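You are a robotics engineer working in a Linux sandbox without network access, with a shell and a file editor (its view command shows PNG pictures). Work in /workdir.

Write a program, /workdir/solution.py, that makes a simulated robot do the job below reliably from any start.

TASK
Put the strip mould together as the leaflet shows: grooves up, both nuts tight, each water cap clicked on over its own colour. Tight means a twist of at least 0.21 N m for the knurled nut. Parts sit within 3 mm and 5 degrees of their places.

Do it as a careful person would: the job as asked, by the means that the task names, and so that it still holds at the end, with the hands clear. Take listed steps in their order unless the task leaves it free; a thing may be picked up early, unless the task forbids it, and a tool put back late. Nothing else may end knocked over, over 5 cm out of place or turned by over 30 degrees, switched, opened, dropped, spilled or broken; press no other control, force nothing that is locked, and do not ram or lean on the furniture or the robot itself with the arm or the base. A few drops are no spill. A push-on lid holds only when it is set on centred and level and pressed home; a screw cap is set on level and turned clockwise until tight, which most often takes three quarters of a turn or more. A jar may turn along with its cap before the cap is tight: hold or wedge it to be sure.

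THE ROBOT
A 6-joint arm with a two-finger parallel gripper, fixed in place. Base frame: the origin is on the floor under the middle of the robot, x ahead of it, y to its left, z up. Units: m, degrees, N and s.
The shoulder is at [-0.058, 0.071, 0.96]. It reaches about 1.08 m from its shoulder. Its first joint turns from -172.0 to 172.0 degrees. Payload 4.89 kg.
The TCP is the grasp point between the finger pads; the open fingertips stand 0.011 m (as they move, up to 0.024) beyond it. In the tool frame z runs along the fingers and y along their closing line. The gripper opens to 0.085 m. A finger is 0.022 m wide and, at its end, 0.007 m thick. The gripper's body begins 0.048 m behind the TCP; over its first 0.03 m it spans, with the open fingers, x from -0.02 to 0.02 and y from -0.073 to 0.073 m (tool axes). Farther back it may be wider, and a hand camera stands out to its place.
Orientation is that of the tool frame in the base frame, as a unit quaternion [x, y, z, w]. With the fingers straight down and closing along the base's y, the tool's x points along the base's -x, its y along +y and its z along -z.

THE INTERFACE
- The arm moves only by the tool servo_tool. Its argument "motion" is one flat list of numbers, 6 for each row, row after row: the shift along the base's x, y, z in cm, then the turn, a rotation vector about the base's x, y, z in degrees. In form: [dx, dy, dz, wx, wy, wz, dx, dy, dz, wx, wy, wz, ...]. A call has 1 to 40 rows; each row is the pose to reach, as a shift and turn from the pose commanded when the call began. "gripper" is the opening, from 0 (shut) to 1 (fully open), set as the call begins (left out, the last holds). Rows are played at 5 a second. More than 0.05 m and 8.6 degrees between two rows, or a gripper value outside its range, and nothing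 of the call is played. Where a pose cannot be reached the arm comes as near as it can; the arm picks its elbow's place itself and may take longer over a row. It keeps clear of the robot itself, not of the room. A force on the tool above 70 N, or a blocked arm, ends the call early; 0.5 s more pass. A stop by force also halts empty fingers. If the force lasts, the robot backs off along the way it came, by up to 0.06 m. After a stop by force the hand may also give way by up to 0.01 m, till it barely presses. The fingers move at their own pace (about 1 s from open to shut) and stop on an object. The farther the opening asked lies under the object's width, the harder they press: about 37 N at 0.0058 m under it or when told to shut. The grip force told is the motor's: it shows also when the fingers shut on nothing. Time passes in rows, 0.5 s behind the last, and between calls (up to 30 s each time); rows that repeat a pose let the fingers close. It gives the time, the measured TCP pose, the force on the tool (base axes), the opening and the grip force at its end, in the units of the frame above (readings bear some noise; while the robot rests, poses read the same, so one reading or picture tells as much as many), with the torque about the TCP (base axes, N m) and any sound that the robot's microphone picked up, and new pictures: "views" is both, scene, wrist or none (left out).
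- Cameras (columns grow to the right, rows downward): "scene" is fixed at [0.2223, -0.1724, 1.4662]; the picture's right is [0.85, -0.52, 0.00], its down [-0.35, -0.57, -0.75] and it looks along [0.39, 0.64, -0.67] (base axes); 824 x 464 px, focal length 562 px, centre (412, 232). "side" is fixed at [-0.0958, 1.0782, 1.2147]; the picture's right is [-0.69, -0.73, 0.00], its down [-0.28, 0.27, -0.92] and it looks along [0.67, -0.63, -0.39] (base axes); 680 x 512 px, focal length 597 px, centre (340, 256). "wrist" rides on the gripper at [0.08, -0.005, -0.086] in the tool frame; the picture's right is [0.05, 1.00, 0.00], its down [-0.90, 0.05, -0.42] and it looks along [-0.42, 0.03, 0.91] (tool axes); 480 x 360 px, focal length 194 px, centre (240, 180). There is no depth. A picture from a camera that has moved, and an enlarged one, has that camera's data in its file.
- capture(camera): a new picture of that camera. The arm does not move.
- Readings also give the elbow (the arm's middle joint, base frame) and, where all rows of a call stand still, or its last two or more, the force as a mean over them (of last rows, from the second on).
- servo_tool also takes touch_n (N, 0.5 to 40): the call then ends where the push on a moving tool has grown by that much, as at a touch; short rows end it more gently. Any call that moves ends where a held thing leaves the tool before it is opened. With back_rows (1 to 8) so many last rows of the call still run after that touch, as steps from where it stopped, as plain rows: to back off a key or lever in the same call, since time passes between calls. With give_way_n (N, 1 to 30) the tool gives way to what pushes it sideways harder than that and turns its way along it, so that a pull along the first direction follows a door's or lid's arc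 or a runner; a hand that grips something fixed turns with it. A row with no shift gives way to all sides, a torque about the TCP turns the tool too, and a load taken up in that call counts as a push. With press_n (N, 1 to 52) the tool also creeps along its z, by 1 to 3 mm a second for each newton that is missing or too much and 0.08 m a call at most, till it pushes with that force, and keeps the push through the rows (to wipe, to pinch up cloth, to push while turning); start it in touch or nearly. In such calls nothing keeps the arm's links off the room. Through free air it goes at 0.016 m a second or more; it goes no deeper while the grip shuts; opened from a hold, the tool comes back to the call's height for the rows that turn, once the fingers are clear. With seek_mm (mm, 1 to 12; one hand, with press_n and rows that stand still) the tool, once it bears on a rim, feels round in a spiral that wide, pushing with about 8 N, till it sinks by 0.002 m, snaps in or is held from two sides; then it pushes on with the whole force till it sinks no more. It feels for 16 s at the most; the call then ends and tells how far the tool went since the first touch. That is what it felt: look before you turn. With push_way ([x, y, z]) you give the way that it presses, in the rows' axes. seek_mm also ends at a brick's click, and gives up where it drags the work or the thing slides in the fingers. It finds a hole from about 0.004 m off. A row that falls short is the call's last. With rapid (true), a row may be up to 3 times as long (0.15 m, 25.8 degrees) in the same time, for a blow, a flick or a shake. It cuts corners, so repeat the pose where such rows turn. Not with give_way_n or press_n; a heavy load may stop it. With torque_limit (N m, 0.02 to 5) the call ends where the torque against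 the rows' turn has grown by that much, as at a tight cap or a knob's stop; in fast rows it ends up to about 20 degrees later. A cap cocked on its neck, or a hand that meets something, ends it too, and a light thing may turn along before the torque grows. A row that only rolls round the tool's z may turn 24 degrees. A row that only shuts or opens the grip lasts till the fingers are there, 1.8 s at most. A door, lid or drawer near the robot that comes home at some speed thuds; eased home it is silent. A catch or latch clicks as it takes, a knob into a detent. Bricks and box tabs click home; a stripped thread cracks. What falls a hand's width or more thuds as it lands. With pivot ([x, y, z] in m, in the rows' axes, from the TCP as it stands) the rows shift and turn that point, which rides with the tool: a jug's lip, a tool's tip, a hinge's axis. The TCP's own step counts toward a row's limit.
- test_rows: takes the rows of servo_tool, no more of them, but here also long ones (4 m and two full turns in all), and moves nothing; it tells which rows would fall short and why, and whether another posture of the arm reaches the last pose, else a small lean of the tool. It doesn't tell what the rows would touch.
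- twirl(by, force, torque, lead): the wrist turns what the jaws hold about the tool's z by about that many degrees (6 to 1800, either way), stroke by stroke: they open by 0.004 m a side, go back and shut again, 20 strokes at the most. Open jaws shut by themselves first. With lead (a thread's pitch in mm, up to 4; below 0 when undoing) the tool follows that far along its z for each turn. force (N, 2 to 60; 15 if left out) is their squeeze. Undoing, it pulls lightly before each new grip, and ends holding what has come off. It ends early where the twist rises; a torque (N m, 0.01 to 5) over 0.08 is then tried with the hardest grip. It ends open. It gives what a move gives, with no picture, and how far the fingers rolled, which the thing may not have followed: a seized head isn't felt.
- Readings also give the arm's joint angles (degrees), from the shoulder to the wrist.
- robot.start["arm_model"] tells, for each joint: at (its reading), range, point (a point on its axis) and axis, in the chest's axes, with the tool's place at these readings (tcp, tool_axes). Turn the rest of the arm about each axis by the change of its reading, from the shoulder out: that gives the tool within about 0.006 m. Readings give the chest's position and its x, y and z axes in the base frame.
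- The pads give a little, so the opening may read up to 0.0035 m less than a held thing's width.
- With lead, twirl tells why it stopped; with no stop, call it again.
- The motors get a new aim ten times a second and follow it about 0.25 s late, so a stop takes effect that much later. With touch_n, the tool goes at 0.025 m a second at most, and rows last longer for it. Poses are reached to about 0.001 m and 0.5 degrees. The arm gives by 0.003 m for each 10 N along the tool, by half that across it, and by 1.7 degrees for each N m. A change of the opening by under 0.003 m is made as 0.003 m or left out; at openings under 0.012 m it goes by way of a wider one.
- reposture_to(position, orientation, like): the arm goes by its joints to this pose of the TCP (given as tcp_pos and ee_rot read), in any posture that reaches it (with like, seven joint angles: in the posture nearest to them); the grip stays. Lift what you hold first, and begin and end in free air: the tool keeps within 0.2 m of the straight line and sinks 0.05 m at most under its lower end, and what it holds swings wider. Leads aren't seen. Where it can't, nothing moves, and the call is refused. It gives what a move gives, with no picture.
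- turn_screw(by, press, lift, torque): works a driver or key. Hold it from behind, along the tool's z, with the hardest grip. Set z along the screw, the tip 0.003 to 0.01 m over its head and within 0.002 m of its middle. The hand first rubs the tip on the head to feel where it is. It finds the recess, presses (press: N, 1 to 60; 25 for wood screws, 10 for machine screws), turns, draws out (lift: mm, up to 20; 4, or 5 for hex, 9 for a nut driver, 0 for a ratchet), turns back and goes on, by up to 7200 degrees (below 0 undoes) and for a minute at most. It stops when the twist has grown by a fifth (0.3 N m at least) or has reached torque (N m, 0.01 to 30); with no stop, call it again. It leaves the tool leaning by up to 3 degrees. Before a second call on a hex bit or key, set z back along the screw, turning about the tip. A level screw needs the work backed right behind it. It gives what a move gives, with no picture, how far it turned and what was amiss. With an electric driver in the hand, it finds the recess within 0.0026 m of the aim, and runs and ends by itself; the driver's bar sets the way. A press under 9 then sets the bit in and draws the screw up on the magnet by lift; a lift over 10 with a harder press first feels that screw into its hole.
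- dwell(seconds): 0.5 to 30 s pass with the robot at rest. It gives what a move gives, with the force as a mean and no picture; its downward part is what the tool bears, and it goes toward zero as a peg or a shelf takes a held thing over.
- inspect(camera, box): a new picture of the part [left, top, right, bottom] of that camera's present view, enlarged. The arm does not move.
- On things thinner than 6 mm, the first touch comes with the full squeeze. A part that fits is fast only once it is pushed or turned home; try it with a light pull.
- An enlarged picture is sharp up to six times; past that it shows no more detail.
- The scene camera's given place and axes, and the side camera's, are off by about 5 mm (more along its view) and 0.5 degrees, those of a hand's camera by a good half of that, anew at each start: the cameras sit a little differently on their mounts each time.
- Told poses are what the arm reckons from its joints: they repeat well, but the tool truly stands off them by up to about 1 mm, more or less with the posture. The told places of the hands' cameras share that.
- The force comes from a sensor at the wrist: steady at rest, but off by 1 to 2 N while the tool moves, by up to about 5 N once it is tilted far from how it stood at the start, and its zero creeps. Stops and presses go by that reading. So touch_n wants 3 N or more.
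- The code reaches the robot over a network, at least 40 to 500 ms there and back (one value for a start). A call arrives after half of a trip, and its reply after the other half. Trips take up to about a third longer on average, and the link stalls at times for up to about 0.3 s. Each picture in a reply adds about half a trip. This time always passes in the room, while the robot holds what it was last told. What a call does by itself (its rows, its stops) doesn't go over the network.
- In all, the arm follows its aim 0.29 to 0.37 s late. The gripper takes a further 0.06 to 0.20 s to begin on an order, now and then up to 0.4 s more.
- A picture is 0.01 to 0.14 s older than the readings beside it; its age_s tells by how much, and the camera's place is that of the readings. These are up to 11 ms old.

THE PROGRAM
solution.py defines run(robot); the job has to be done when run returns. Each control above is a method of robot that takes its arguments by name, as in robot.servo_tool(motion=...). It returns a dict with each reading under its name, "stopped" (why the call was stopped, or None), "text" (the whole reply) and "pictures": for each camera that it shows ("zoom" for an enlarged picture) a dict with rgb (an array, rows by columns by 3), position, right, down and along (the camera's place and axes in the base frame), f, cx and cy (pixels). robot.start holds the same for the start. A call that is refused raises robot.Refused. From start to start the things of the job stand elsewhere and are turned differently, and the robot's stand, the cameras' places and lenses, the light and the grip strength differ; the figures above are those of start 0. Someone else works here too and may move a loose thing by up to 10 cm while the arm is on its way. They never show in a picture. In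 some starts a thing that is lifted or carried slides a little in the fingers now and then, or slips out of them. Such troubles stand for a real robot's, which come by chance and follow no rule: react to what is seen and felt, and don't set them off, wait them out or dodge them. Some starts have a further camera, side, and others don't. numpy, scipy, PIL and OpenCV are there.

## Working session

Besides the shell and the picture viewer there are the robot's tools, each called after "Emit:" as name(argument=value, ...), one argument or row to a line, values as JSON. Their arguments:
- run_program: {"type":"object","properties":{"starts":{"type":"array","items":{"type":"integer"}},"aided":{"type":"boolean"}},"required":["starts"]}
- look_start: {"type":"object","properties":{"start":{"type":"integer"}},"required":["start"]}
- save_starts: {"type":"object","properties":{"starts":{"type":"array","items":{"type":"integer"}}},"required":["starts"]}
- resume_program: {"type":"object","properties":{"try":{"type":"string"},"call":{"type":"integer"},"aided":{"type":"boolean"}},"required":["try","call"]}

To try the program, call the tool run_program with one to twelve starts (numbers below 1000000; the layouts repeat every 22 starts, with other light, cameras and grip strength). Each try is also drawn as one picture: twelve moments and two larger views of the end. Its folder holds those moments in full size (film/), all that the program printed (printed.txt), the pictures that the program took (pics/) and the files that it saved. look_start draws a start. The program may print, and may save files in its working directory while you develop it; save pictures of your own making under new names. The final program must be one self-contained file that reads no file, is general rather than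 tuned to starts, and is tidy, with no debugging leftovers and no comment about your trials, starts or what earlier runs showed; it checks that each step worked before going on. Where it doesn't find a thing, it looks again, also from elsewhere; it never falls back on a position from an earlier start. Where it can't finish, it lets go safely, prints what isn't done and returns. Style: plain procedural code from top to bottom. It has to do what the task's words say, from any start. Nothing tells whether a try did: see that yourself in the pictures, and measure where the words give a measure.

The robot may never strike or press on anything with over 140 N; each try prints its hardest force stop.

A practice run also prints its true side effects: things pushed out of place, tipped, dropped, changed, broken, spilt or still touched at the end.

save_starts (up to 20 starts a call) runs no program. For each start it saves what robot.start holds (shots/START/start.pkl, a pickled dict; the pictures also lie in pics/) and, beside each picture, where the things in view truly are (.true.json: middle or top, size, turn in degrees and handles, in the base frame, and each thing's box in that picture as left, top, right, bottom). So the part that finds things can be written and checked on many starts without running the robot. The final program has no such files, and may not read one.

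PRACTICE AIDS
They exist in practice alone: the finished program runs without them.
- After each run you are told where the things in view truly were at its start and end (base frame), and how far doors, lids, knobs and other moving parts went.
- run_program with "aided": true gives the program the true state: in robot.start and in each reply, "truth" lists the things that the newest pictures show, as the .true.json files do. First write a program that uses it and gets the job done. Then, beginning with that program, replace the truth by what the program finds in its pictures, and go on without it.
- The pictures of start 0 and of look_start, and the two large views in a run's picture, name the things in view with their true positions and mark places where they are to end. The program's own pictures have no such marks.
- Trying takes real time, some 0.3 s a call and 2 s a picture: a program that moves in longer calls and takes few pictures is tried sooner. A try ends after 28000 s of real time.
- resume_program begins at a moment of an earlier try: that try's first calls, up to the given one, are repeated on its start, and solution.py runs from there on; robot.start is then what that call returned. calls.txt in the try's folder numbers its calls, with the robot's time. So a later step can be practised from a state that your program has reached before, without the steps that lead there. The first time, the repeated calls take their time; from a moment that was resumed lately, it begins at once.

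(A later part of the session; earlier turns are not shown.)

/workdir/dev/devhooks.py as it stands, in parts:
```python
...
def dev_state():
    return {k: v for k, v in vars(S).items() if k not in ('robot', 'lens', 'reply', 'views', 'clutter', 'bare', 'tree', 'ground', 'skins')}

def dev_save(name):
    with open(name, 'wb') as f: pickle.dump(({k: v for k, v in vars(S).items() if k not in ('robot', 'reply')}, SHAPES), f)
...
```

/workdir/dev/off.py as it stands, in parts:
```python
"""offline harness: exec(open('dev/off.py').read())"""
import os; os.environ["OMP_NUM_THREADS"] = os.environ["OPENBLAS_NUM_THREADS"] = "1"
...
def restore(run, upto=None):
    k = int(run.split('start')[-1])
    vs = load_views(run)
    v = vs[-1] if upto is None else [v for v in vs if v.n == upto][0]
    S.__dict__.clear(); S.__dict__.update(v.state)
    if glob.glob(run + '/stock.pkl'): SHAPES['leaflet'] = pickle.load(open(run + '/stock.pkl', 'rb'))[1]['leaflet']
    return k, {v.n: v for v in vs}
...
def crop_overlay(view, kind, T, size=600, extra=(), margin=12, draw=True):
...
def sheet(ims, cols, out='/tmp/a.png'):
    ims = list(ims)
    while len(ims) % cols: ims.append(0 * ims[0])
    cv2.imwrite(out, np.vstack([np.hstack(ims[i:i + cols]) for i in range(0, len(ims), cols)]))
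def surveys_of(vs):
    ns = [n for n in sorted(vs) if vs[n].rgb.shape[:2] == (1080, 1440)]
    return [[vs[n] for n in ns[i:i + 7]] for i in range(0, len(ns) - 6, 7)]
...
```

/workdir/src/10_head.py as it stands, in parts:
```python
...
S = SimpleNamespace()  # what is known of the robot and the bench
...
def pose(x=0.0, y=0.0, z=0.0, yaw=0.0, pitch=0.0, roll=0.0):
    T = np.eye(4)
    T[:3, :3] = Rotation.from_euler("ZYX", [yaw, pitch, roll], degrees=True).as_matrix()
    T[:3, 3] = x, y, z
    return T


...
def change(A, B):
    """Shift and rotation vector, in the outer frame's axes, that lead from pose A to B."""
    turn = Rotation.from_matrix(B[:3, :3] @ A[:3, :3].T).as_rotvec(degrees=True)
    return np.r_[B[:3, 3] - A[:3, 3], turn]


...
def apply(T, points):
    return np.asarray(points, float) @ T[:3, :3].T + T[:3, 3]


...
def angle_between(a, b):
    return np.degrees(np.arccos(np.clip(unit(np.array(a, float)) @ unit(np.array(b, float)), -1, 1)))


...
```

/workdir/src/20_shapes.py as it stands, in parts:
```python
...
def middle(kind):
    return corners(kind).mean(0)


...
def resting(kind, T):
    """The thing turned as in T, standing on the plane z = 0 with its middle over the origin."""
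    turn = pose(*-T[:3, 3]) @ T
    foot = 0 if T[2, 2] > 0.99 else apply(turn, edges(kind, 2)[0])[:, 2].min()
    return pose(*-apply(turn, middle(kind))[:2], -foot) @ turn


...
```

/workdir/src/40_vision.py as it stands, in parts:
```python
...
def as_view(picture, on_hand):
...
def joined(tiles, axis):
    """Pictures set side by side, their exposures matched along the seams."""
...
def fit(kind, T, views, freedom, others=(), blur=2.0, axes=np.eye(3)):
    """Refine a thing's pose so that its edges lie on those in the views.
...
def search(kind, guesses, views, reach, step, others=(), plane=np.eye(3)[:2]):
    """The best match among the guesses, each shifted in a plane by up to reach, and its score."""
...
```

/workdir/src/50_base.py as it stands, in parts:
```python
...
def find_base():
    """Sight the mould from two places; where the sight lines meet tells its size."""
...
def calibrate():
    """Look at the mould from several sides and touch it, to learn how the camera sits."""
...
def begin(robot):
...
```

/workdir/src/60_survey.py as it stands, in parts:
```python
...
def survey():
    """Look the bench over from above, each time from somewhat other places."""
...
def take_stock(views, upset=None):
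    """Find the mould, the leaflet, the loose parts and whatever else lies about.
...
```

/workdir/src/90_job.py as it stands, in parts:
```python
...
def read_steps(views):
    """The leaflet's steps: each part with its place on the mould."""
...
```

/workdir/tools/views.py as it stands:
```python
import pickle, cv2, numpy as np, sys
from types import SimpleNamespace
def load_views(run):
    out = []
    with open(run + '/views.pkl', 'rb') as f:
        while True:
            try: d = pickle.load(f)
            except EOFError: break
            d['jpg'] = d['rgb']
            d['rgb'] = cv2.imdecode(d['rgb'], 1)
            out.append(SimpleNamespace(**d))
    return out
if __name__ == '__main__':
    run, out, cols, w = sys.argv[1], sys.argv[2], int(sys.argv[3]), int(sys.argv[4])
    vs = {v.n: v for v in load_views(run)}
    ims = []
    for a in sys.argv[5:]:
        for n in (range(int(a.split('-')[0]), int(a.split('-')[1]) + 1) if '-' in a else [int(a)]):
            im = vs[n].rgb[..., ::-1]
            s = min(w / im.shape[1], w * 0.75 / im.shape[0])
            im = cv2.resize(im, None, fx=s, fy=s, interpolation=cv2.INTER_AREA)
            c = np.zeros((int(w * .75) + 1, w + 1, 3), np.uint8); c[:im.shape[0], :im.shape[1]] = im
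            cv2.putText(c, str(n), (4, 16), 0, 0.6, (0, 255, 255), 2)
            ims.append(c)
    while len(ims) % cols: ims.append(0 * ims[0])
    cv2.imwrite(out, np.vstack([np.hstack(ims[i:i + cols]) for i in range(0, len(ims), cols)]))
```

```bash
cd /workdir && for s in 82 84 87; do echo == $s; awk '{print $1,$2,$4}' runs/029_start$s/calls.txt | awk '{if($3!=p){if(p!="")printf "%s%s×%d ", (p=="inspect"?"i":p=="servo_tool"?"s":p), "("f"@"t")", n; p=$3;n=0;f=$1;t=int($2)} n++} END{print ""}' | cut -c1-3000; done; ls runs/029_start82/pics | head -5; ls runs/029_start82/pics | wc -l
```

```text
== 82
i(1@0)×4 s(5@2)×2 i(7@4)×4 s(11@7)×1 i(12@8)×2 s(14@10)×1 i(15@11)×3 s(18@14)×1 i(19@15)×4 s(23@20)×1 i(24@20)×4 s(28@24)×1 i(29@24)×4 s(33@28)×1 i(34@28)×2 s(36@31)×7 i(43@44)×9 s(52@49)×1 i(53@49)×9 s(62@54)×1 i(63@54)×9 s(72@59)×1 i(73@59)×9 s(82@64)×1 i(83@64)×9 s(92@69)×1 i(93@69)×9 s(102@74)×1 i(103@74)×9 s(112@112)×1 i(113@112)×1 s(114@114)×5 i(119@122)×9 s(128@127)×1 i(129@127)×9 s(138@132)×1 i(139@133)×9 s(148@138)×1 i(149@138)×9 s(158@143)×1 i(159@143)×9 s(168@147)×1 i(169@148)×9 s(178@153)×1 i(179@153)×9 s(188@191)×1 i(189@191)×1 s(190@194)×2 i(192@196)×1 s(193@197)×2 i(195@205)×5 s(200@208)×4 i(204@215)×1 s(205@220)×1 i(206@220)×4 s(210@224)×2 i(212@226)×4 s(216@229)×7 i(223@249)×9 s(232@254)×1 i(233@254)×9 s(242@259)×1 i(243@259)×9 s(252@264)×1 i(253@264)×9 s(262@268)×1 i(263@268)×9 s(272@273)×1 i(273@273)×9 s(282@278)×1 i(283@278)×9 s(292@315)×1 i(293@316)×4 s(297@320)×2 i(299@322)×4 s(303@324)×2 i(305@340)×8 s(313@344)×2 i(315@347)×4 s(319@350)×7 i(326@362)×3 s(329@371)×1 i(330@371)×4 s(334@375)×2 i(336@377)×4 s(340@380)×2 i(342@387)×4 s(346@389)×5 i(351@404)×4 s(355@407)×5 i(360@419)×9 s(369@423)×1 i(370@424)×9 s(379@428)×1 i(380@428)×9 s(389@433)×1 i(390@433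)×9 s(399@438)×1 i(400@438)×9 s(409@443)×1 i(410@443)×9 s(419@448)×1 i(420@448)×9 s(429@485)×1 i(430@485)×4 s(434@490)×1 i(435@490)×4 s(439@493)×2 i(441@495)×4 s(445@498)×5 i(450@507)×9 s(459@512)×1 i(460@512)×9 s(469@517)×1 i(470@517)×9 s(479@522)×1 i(480@522)×9 s(489@527)×1 i(490@528)×9 s(499@532)×1 i(500@532)×9 s(509@537)×1 i(510@537)×9 s(519@574)×1 i(520@574)×4 s(524@578)×1 i(525@579)×4 s(529@581)×2 i(531@583)×4 s(535@586)×5 i(540@595)×9 s(549@600)×1 i(550@600)×9 s(559@605)×1 i(560@605)×9 s(569@610)×1 i(570@610)×9 s(579@615)×1 i(580@615)×9 s(589@620)×1 i(590@620)×9 s(599@625)×1 i(600@625)×9 s(609@661)×1 i(610@661)×4 s(614@666)×1 i(615@666)×4 s(619@669)×2 i(621@671)×4 s(625@674)×5 i(630@683)×9 s(639@688)×1 i(640@688)×9 s(649@693)×1 i(650@694)×9 s(659@698)×1 i(660@698)×9 s(669@703)×1 i(670@703)×9 s(679@708)×1 i(680@708)×9 s(689@713)×1 i(690@714)×9 s(699@750)×1 i(700@750)×4 s(704@755)×1 i(705@755)×4 s(709@758)×2 i(711@760)×4 
== 84
i(1@0)×4 s(5@2)×2 i(7@7)×4 s(11@10)×1 i(12@10)×2 s(14@13)×1 i(15@13)×2 s(17@16)×1 i(18@16)×4 s(22@21)×1 i(23@21)×4 s(27@25)×1 i(28@25)×2 s(30@28)×1 i(31@28)×2 s(33@30)×7 i(40@42)×9 s(49@46)×1 i(50@46)×9 s(59@50)×1 i(60@50)×9 s(69@54)×1 i(70@55)×9 s(79@59)×1 i(80@59)×9 s(89@62)×1 i(90@63)×9 s(99@67)×1 i(100@67)×9 s(109@107)×1 i(110@108)×1 s(111@111)×2 i(113@112)×1 s(114@113)×6 i(120@129)×1 s(121@132)×2 i(123@134)×1 s(124@135)×2 i(126@141)×5 s(131@143)×4 i(135@149)×1 s(136@154)×1 i(137@154)×4 s(141@158)×2 i(143@160)×4 s(147@162)×2 i(149@178)×8 s(157@181)×2 i(159@184)×4 s(163@187)×7 i(170@198)×4 s(174@205)×1 i(175@205)×4 s(179@209)×2 i(181@210)×4 s(185@212)×2 i(187@220)×8 s(195@223)×2 i(197@226)×4 s(201@228)×7 i(208@240)×4 s(212@246)×1 i(213@247)×1 s(214@250)×2 i(216@252)×1 s(217@253)×2 i(219@259)×5 s(224@261)×4 i(228@267)×1 s(229@272)×1 i(230@272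)×1 s(231@275)×2 i(233@277)×1 s(234@278)×6 i(240@291)×1 s(241@294)×2 i(243@297)×1 s(244@298)×7 i(251@315)×9 s(260@319)×1 i(261@319)×9 s(270@323)×1 i(271@324)×9 s(280@328)×1 i(281@328)×9 s(290@332)×1 i(291@332)×9 s(300@336)×1 i(301@336)×9 s(310@340)×1 i(311@340)×9 s(320@377)×1 i(321@377)×1 s(322@379)×5 i(327@388)×9 s(336@392)×1 i(337@392)×9 s(346@396)×1 i(347@396)×9 s(356@400)×1 i(357@400)×9 s(366@404)×1 i(367@404)×9 s(376@408)×1 i(377@408)×9 s(386@412)×1 i(387@412)×9 s(396@448)×1 i(397@448)×1 s(398@452)×1 i(399@452)×1 s(400@453)×2 i(402@455)×1 s(403@460)×1 i(404@460)×1 s(405@463)×2 i(407@465)×1 s(408@467)×2 i(410@474)×5 s(415@476)×4 i(419@483)×1 s(420@487)×1 i(421@488)×1 s(422@491)×2 i(424@492)×1 s(425@494)×2 i(427@497)×5 s(432@499)×4 i(436@505)×1 s(437@511)×1 i(438@511)×2 s(440@514)×2 i(442@517)×2 s(444@518)×2 i(446@522)×8 s(454@525)×2 i(456@530)×4 s(460@533)×2 i(462@535)×3 s(465@541)×1 i(466@542)×1 s(467@545)×2 i(469@546)×1 s(470@548)×7 i(477@559)×9 s(486@563)×1 i(487@563)×9 s(496@567)×1 i(497@567)×9 s(506@571)×1 i(507@571)×9 s(516@575)×1 i(517@575)×9 s(526@579)×1 i(527@579)×9 s(536@583)×1 i(537@583)×9 s(546@620)×1 i(547@621)×1 s(548@624)×2 i(550@625)×1 s(551@626)×2 i(553@632)×5 s(558@634)×4 i(562@643)×1 s(563@648)×1 i(564@648)×1 s(565@652)×2 i(567@653)×1 s(568@654)×2 i(570@659)×5 s(575@661)×4 i(579@670)×1 s(580@675)×1 i(581@675)×1 s(582@678)×2 i(584@680)×1 s(585@681)×2 i(587@688)×5 s(592@690)×4 i(596@696)×1 s(597@702)×1 i(598@702)×1 s(599@705)×2 i(601@706)×1 s(602@707)×2 i(604@713)×5 s(609@715)×4 i(613@722)×1 s(614@727)×1 i(615@727)×1 s(616@730)×2 i(618@731)×1 s(619@733)×2 i(621@739)×5 s(626@741)×2 twirl(628@811)×1 s(629@812)×1 twirl(630@876)×1 s(631@877)×1 twirl(632@903)×1 s(633@905)×1 i(634@905)×1 s(635@908)×1 i(636@908)×5 s(641@914)×1 i(642@914)×1 s(643@917)×2 i(645@919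)×1 s(646@920)×2 i(648@925)×5 s(653@927)×2 twirl(655@997)×1 s(656@998)×1 twirl(657@1063)×1 s(658@1064)×1 twirl(659@1090)×1 s(660@1092)×1 i(661@1092)×1 s(662@1095)×1 i(663@1095)×6 s(669@1102)×1 i(670@1102)×1 s(671@1105)×2 i(673@1106)×1 s(674@1108)×2 i(676@1112)×5 s(681@1114)×10 i(691@1133)×1 s(692@1139)×1 i(693@1139)×1 s(694@1142)×2 i(69
== 87
i(1@0)×4 s(5@3)×2 i(7@6)×4 s(11@10)×1 i(12@11)×2 s(14@13)×1 i(15@14)×3 s(18@18)×1 i(19@18)×4 s(23@24)×1 i(24@24)×4 s(28@29)×1 i(29@29)×4 s(33@33)×1 i(34@33)×2 s(36@36)×7 i(43@49)×9 s(52@55)×1 i(53@55)×9 s(62@61)×1 i(63@61)×9 s(72@67)×1 i(73@67)×9 s(82@73)×1 i(83@73)×9 s(92@78)×1 i(93@79)×9 s(102@85)×1 i(103@85)×9 s(112@124)×1 i(113@124)×1 s(114@128)×2 i(116@130)×1 s(117@131)×7 i(124@148)×9 s(133@154)×1 i(134@154)×9 s(143@160)×1 i(144@160)×9 s(153@166)×1 i(154@166)×9 s(163@172)×1 i(164@173)×9 s(173@178)×1 i(174@178)×9 s(183@184)×1 i(184@184)×9 s(193@223)×1 i(194@224)×1 s(195@227)×2 i(197@229)×1 s(198@230)×2 i(200@238)×5 s(205@241)×4 i(209@248)×1 s(210@253)×1 i(211@254)×4 s(215@259)×2 i(217@260)×4 s(221@263)×2 i(223@278)×8 s(231@283)×2 i(233@286)×4 s(237@289)×7 i(244@302)×4 s(248@309)×1 i(249@310)×4 s(253@314)×2 i(255@316)×4 s(259@319)×2 i(261@322)×3 s(264@325)×5 i(269@335)×4 s(273@340)×2 i(275@342)×4 s(279@345)×7 i(286@361)×9 s(295@367)×1 i(296@367)×9 s(305@373)×1 i(306@373)×9 s(315@379)×1 i(316@379)×9 s(325@385)×1 i(326@385)×9 s(335@390)×1 i(336@391)×9 s(345@397)×1 i(346@397)×9 s(355@434)×1 i(356@434)×4 s(360@439)×1 i(361@440)×4 s(365@444)×5 i(370@453)×9 s(379@459)×1 i(380@459)×9 s(389@465)×1 i(390@465)×9 s(399@471)×1 i(400@471)×9 s(409@477)×1 i(410@477)×9 s(419@483)×1 i(420@483)×9 s(429@489)×1 i(430@489)×9 s(439@527)×1 i(440@527)×4 s(444@532)×1 i(445@532)×4 s(449@536)×5 i(454@547)×9 s(463@553)×1 i(464@553)×9 s(473@560)×1 i(474@561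)×9 s(483@567)×1 i(484@567)×9 s(493@573)×1 i(494@573)×9 s(503@578)×1 i(504@579)×9 s(513@585)×1 i(514@585)×9 s(523@622)×1 i(524@623)×4 s(528@628)×1 i(529@628)×4 s(533@632)×5 i(538@642)×9 s(547@647)×1 i(548@648)×9 s(557@653)×1 i(558@654)×9 s(567@659)×1 i(568@659)×9 s(577@665)×1 i(578@665)×9 s(587@671)×1 i(588@671)×9 s(597@677)×1 i(598@677)×9 s(607@714)×1 i(608@715)×4 s(612@720)×1 i(613@720)×4 
000_scene.json
000_scene.png
000_side.json
000_side.png
000_wrist.json
1150
```

```bash
cd /workdir && cat > dev/t20.py <<'E'
exec(open('dev/off.py').read())
ims = []
for run in sys.argv[1:]:
    k, vs = restore('runs/' + run)
    sv = surveys_of(vs)
    print(run, len(sv), [getattr(SimpleNamespace(**s[0].state), 'dropped', [None])[0] for s in sv])
    a, b = sv[0][6], sv[3][6]
    print(change(a.told, b.told).round(2))
    la, lb = (np.log(cv2.GaussianBlur(v.rgb.astype(np.float32), (0, 0), 1.2) + 20) for v in (a, b))
    d = lb - la; d -= np.median(d.reshape(-1, 3), axis=0)
    m = np.clip(norm(d, axis=2) * 400, 0, 255).astype(np.uint8)
    ims += [cv2.resize(b.rgb[:800, 200:1240, ::-1], None, fx=.75, fy=.75, interpolation=cv2.INTER_AREA), cv2.resize(np.dstack([m] * 3)[:800, 200:1240], None, fx=.75, fy=.75, interpolation=cv2.INTER_AREA)]
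sheet(ims, 2)
E
python3 dev/t20.py 028_start0 028_start12
```

```text
028_start0 5 [None, 'runner block', 'end stop', 'guide pillar', 'cavity insert']
[-0.7   0.3   0.2   0.21 -0.11 -0.06]
028_start12 6 [None, 'red cap', 'guide bush', 'sprue bush', 'locating ring', 'knurled nut']
[ 0.4  -0.7  -0.1   0.19  0.28  0.3 ]
```

View /tmp/a.png

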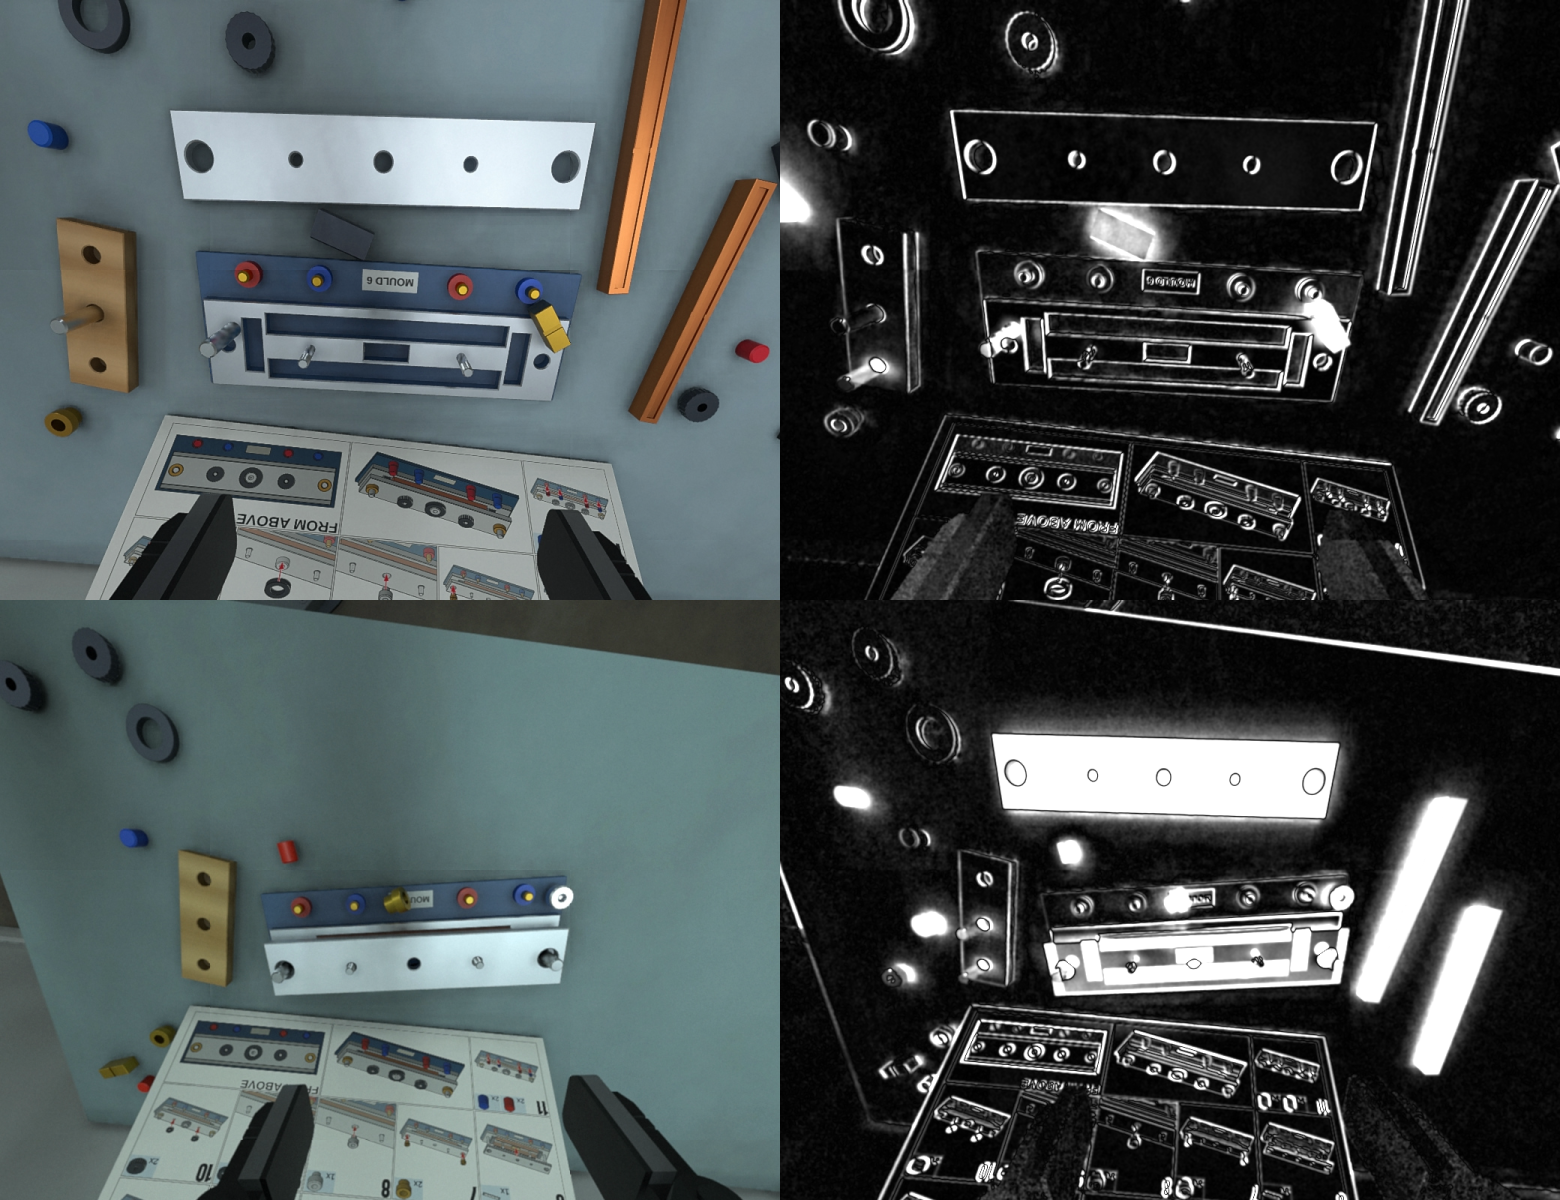

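```bash
cd /workdir && ls runs/029_start82/pics | sed -n '7,14p'; cat runs/029_start82/pics/$(ls runs/029_start82/pics | grep json | sed -n 30p); echo; cat > tools/tiles.py <<'E'
import json, glob, numpy as np, cv2
def groups(run):
    """[(first call, [tile dicts])] of the inspect calls, split into mosaics"""
    calls = [l.split() for l in open(run + '/calls.txt')]
    ins = [int(c[0]) for c in calls if c[3] == 'inspect']
    js = sorted((f for f in glob.glob(run + '/pics/*.json') if '/000_' not in f), key=lambda f: int(f.split('/')[-1].split('_')[0]))
    out = []
    for n, f in zip(ins, js):
        d = json.load(open(f)); d['file'] = f[:-5] + '.png'; d['call'] = n
        if out and out[-1][-1]['call'] == n - 1 and abs(out[-1][-1]['f'] - d['f']) < 1e-3 and (d['cy'] < out[-1][-1]['cy'] - 100 or abs(d['cy'] - out[-1][-1]['cy']) < 1e-3): out[-1].append(d)
        else: out.append([d])
    return {g[0]['call']: g for g in out}
def rows_of(g):
    for d in g: d['rgb'] = cv2.imread(d['file'])[..., ::-1]
    cys = sorted({round(d['cy'], 2) for d in g}, reverse=True)
    return [[d for d in g if round(d['cy'], 2) == cy] for cy in cys]
if __name__ == '__main__':
    import sys
    G = groups(sys.argv[1]); ims = []
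    for n in sys.argv[2:]:
        im = np.vstack([np.hstack([d['rgb'] for d in r]) for r in rows_of(G[int(n)])])[..., ::-1]
        s = 700 / max(im.shape); im = cv2.resize(im, None, fx=s, fy=s, interpolation=cv2.INTER_AREA)
        c = np.zeros((700, 700, 3), np.uint8); c[:im.shape[0], :im.shape[1]] = im; ims.append(c)
    cv2.imwrite('/tmp/a.png', np.hstack(ims))
E
python3 tools/tiles.py runs/029_start82 292 342 351
```

```text
001_zoom.json
001_zoom.png
002_zoom.json
002_zoom.png
003_zoom.json
003_zoom.png
004_zoom.json
004_zoom.png
{"position": [0.4934, 0.2888, 0.9606], "right": [0.0454, 0.9976, -0.0513], "down": [0.8769, -0.0151, 0.4805], "along": [0.4786, -0.0668, -0.8755], "f": 495.0, "cx": -240.0, "cy": 165.0, "age_s": 0.047}Traceback (most recent call last):
  File "/workdir/tools/tiles.py", line 21, in <module>
    im = np.vstack([np.hstack([d['rgb'] for d in r]) for r in rows_of(G[int(n)])])[..., ::-1]
                                                                      ~^^^^^^^^
KeyError: 292
```

View /tmp/a.png

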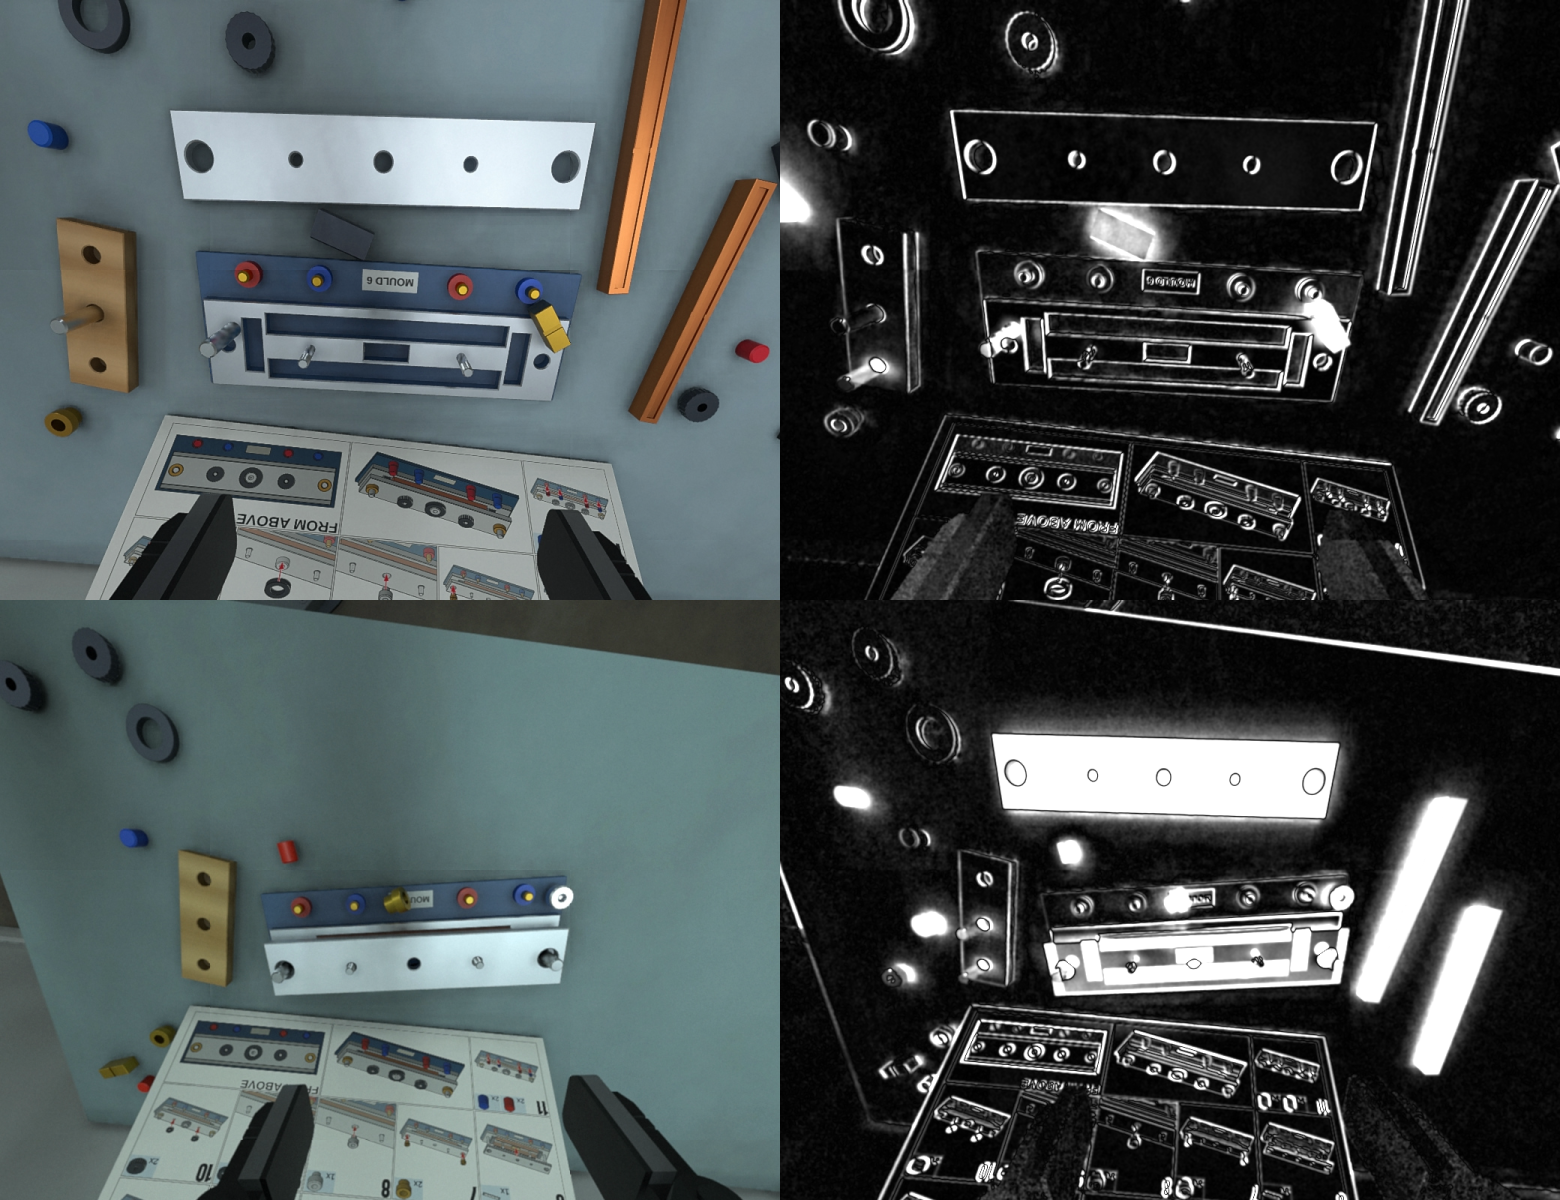

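```bash
cd /workdir && python3 tools/tiles.py runs/029_start82 330 342 351
```

```text
(no output)
```

View /tmp/a.png

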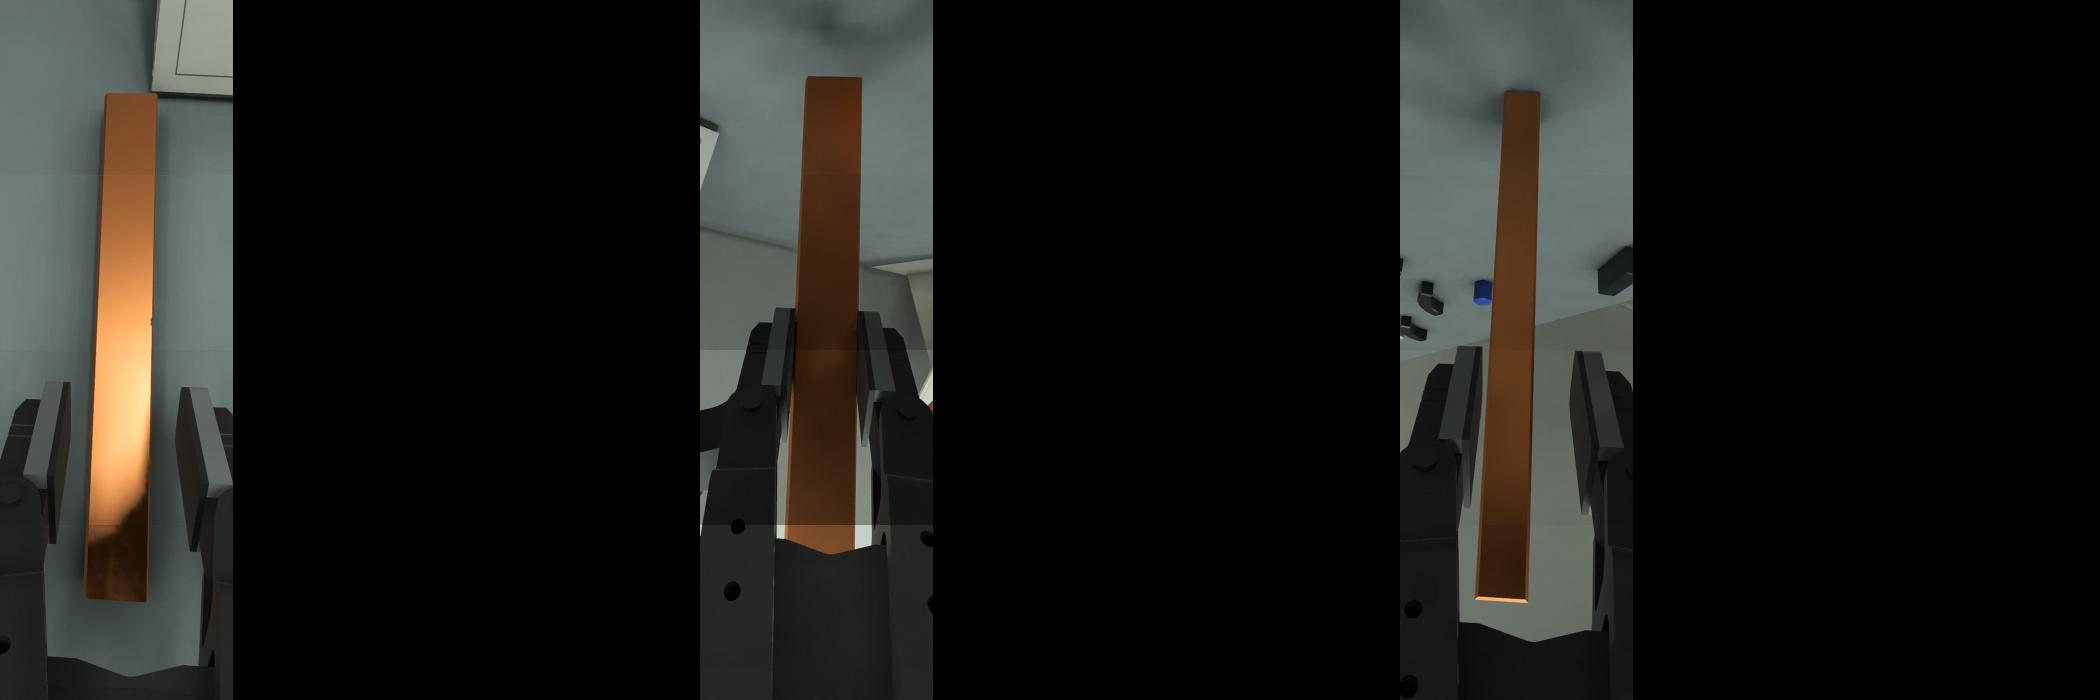

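```bash
cd /workdir && cat > dev/rebuild.py <<'E'
"""make views.pkl/stock.pkl-like data (cache/re_K.pkl) from the tiles of a final-build run"""
exec(open('dev/off.py').read())
import tiles
run = sys.argv[1]; k = int(run.split('start')[-1])
G = tiles.groups(run); order = sorted(G)
st = pickle.load(open(f'shots/{k}/start.pkl', 'rb')); st.setdefault('text', '')
begin(SimpleNamespace(start=st))
def view_at(n, width=85):
    rows = tiles.rows_of(G[n]); S.width = width
    v = as_view(rows[0][0], n > 4)
    if n > 4: S.hand = v.hand = v.told @ inv(S.mount)
    v.rgb = joined([joined([t['rgb'] for t in r], 1) for r in rows], 0).round().clip(0, 255).astype(np.uint8); v.n = n
    for r in rows:
        for t in r: del t['rgb']
    return v
it = iter(order)
def mosaic(*a): return view_at(next(it))
def look(*a, **k): return view_at(next(it))
def play(poses, width=None, **o): S.aim = poses[-1]; return 'touch_n' not in o
_adjust = adjust
def adjust(s, touched=None): _adjust(s)
find_base(); calibrate(); views = survey(); take_stock(views); S.steps = read_steps(views); S.held = None
dev_save(run + '/stock.pkl')
with open(run + '/views.pkl', 'wb') as f:
    for n in order:
        if n > int(sys.argv[2]): break
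        v = view_at(n, 85 if len(G[n]) == 9 else 26)
        d = dict(vars(v)); d['rgb'] = cv2.imencode('.jpg', v.rgb, [cv2.IMWRITE_JPEG_QUALITY, 97, cv2.IMWRITE_JPEG_SAMPLING_FACTOR, cv2.IMWRITE_JPEG_SAMPLING_FACTOR_444])[1]
        d['state'] = dev_state(); pickle.dump(d, f)
E
cat tools/views.py | head -30
```

```text
import pickle, cv2, numpy as np, sys
from types import SimpleNamespace
def load_views(run):
    out = []
    with open(run + '/views.pkl', 'rb') as f:
        while True:
            try: d = pickle.load(f)
            except EOFError: break
            d['jpg'] = d['rgb']
            d['rgb'] = cv2.imdecode(d['rgb'], 1)
            out.append(SimpleNamespace(**d))
    return out
if __name__ == '__main__':
    run, out, cols, w = sys.argv[1], sys.argv[2], int(sys.argv[3]), int(sys.argv[4])
    vs = {v.n: v for v in load_views(run)}
    ims = []
    for a in sys.argv[5:]:
        for n in (range(int(a.split('-')[0]), int(a.split('-')[1]) + 1) if '-' in a else [int(a)]):
            im = vs[n].rgb[..., ::-1]
            s = min(w / im.shape[1], w * 0.75 / im.shape[0])
            im = cv2.resize(im, None, fx=s, fy=s, interpolation=cv2.INTER_AREA)
            c = np.zeros((int(w * .75) + 1, w + 1, 3), np.uint8); c[:im.shape[0], :im.shape[1]] = im
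            cv2.putText(c, str(n), (4, 16), 0, 0.6, (0, 255, 255), 2)
            ims.append(c)
    while len(ims) % cols: ims.append(0 * ims[0])
    cv2.imwrite(out, np.vstack([np.hstack(ims[i:i + cols]) for i in range(0, len(ims), cols)]))
```

Emit:
save_starts(
  starts=[81,82,84,85,87],
)

```text
shots/81: start.pkl, pics/000_scene.true.json, pics/000_wrist.true.json, pics/000_side.true.json
shots/82: start.pkl, pics/000_scene.true.json, pics/000_wrist.true.json, pics/000_side.true.json
shots/84: start.pkl, pics/000_scene.true.json, pics/000_wrist.true.json, pics/000_side.true.json
shots/85: start.pkl, pics/000_scene.true.json, pics/000_wrist.true.json, pics/000_side.true.json
shots/87: start.pkl, pics/000_scene.true.json, pics/000_wrist.true.json, pics/000_side.true.json
```

```bash
cd /workdir && (for s in 82 84 81; do python3 dev/rebuild.py runs/029_start$s 620 > /tmp/re$s.log 2>&1; done &  for s in 87 85; do python3 dev/rebuild.py runs/029_start$s 620 > /tmp/re$s.log 2>&1; done; wait); for s in 82 84 87 81 85; do grep -E "adjust|STOCK|Error" /tmp/re$s.log | tail -2; done
cat > dev/t21.py <<'E'
exec(open('dev/off.py').read())
k, vs = restore('runs/029_start82'); S.skins = {}
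v = vs[351]; v.width = 27; kind = 'cavity insert'
best = []
for pitch in (90, -90):
  for yaw in range(0, 360, 10):
    T = pose(626, 585, S.table, yaw) @ resting(kind, pose(pitch=pitch))
    T = search(kind, [T], [v], 6, 0.75)[0]
    T, s = fit(kind, T, [v], [3, 3, 0, 0, 0, 5], [], 1)
    U, s2 = fit(kind, T, [v], [3, 3, 1, 3, 3, 5], [], 2)
    best.append((s, s2, T, U))
  break
a = max(best, key=lambda b: b[0]); b = max(best, key=lambda b: b[1])
print(a[0], b[1], angle_between(b[3][:3, 0], [0, 0, -1]), (inv(v.hand) @ b[3]).round(2), apply(inv(v.hand) @ b[3], middle(kind)))
sheet([crop_overlay(v, kind, a[2], 900), crop_overlay(v, kind, b[3], 900)], 2)
E
python3 dev/t21.py
```

```text
   adjust [629.69 364.19 749.32 -83.53   0.96  -1.09   2.4  -12.04  -0.12  -0.05  -0.26] rms 0.131
   STOCK lacking {} []
   adjust [757.97 310.16 738.48 -93.12   1.06  -2.8   -1.35  -2.    -0.04   0.07   0.3 ] rms 0.105
   STOCK lacking {} []
   adjust [798.83 242.03 741.46 -88.08   0.95  -0.65   1.69   0.28  -0.17   0.07  -0.02] rms 0.164
   STOCK lacking {} []
   adjust [747.45 312.08 735.1  -89.52   1.01   0.97  -5.5    6.94   0.06  -0.35   0.04] rms 0.133
   STOCK lacking {'knurled nut': 1} []
   adjust [717.27 488.26 738.8  -96.58   1.05   1.16  -1.71  -1.02   0.17  -0.06  -0.21] rms 0.059
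   STOCK lacking {} []
0.5267350049205531 0.9491484237014152 0.3007316448480849 [[ 0.64  0.03 -0.77  2.94]
 [ 0.    1.    0.05 -5.2 ]
 [ 0.77 -0.03  0.64 52.32]
 [ 0.    0.    0.    1.  ]] [-5.36 -4.69 59.28]
```

View /tmp/a.png

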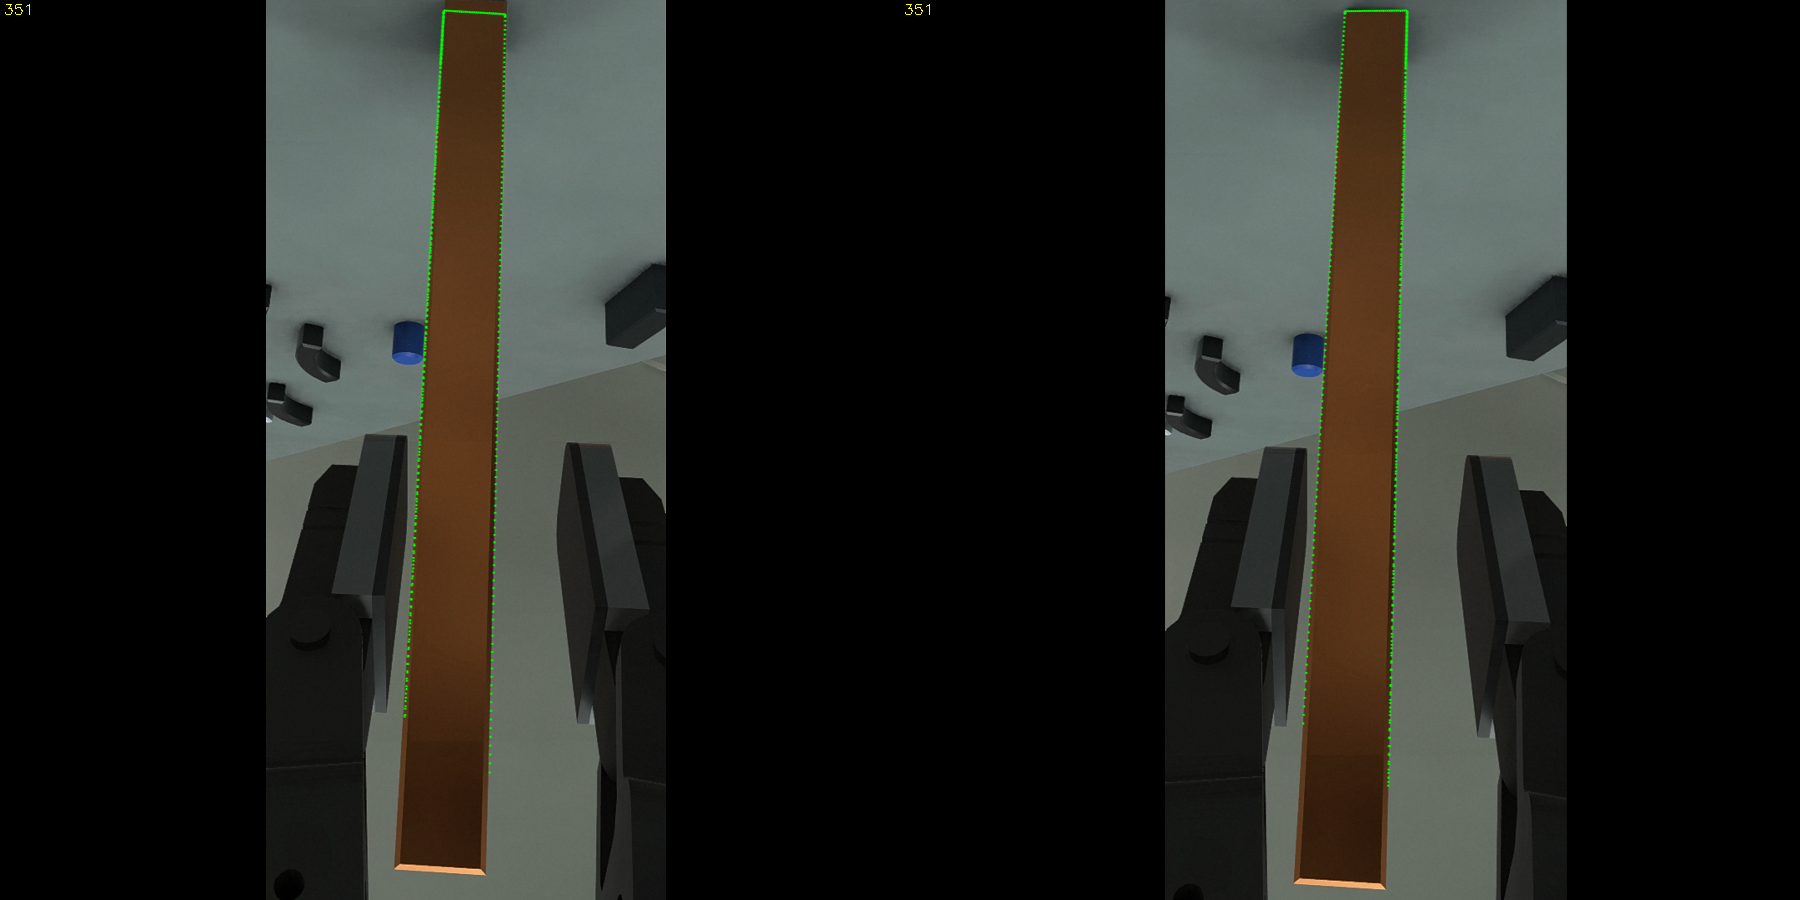

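```bash
cd /workdir && python3 - <<'E'
import re
s = open('dev/rebuild.py').read()
s = s.replace("def adjust(s, touched=None): _adjust(s)", """Z = {81: (772, 776, 754, 753, 749, 748, 751, 752), 82: (766, 770, 749, 748, 744, 743, 746, 747), 84: (771, 775, 752, 751, 747, 745, 748, 750), 85: (774, 778, 755, 754, 750, 748, 752, 753), 87: (768, 771, 751, 750, 746, 745, 747, 749)}
def adjust(s, touched=None):
    if touched is not None:
        t = np.array(Z[k]) - S.scale * np.array([28.75, 32.5, 11, 10, 6, 4.5, 7.5, 9]); print(t); touched = t.mean() + 20 * S.scale
    _adjust(s, touched)""")
open('dev/rebuild.py', 'w').write(s)
E
(for s in 82 84 81; do python3 dev/rebuild.py runs/029_start$s 620 > /tmp/re$s.log 2>&1; done &  for s in 87 85; do python3 dev/rebuild.py runs/029_start$s 620 > /tmp/re$s.log 2>&1; done; wait); for s in 82 84 87 81 85; do grep -E "^\[|adjust|STOCK|Error" /tmp/re$s.log | tail -3; done; grep "knurled" /tmp/re81.log
cat >> dev/t21.py <<'E'
print([round(float(b[0]), 2) for b in best])
E
python3 dev/t21.py | tail -1
```

```text
[738.27 738.65 738.39 738.35 738.21 738.66 738.77 738.32]
   adjust [629.67 364.17 738.45 -83.53   0.96  -0.62  -2.86  -2.58  -0.13  -0.04  -0.26] rms 0.14
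   STOCK lacking {} []
[740.52 740.54 740.34 740.4  740.64 740.23 740.05 740.46]
   adjust [757.97 310.16 740.39 -93.12   1.06  -2.92  -0.56  -3.76  -0.04   0.07   0.3 ] rms 0.104
   STOCK lacking {} []
[740.55 739.97 740.5  740.45 740.27 740.7  739.84 740.41]
   adjust [798.83 242.03 740.34 -88.08   0.95  -0.61   1.18   1.28  -0.17   0.07  -0.02] rms 0.163
   STOCK lacking {} []
[743.06 743.28 742.93 742.93 742.96 743.47 743.45 742.94]
   adjust [747.42 312.06 743.13 -89.54   1.01   0.6   -2.22  -0.34   0.05  -0.37   0.06] rms 0.139
   STOCK lacking {} []
[743.86 743.93 743.47 743.52 743.71 743.28 744.14 743.57]
   adjust [717.27 488.25 743.69 -96.59   1.05   0.95   0.53  -5.34   0.17  -0.07  -0.2 ] rms 0.059
   STOCK lacking {} []
   knurled nut 0.585 0.559 [364. -92.]
   knurled nut 0.577 0.239 [341.  94.]
   knurled nut 0.497 0.576 [ 403. -227.]
   knurled nut 0.516 0.234 [-250.  171.]
   knurled nut 0.525 0.233 [-266.  167.]
   knurled nut 0.729 0.186 [-447.   61.]
   knurled nut 0.277 0.228 [-560.  152.]
   knurled nut 0.702 0.171 [-452.    4.]
[0.24, 0.24, 0.43, 0.41, 0.42, 0.35, 0.24, 0.35, 0.35, 0.35, 0.37, 0.37, 0.58, 0.59, 0.57, 0.33, 0.26, 0.4, 0.4, 0.4, 0.31, 0.32, 0.41, 0.43, 0.44, 0.21, 0.17, 0.16, 0.24, 0.23, 0.25, 0.25, 0.25, 0.23, 0.17, 0.18]
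```

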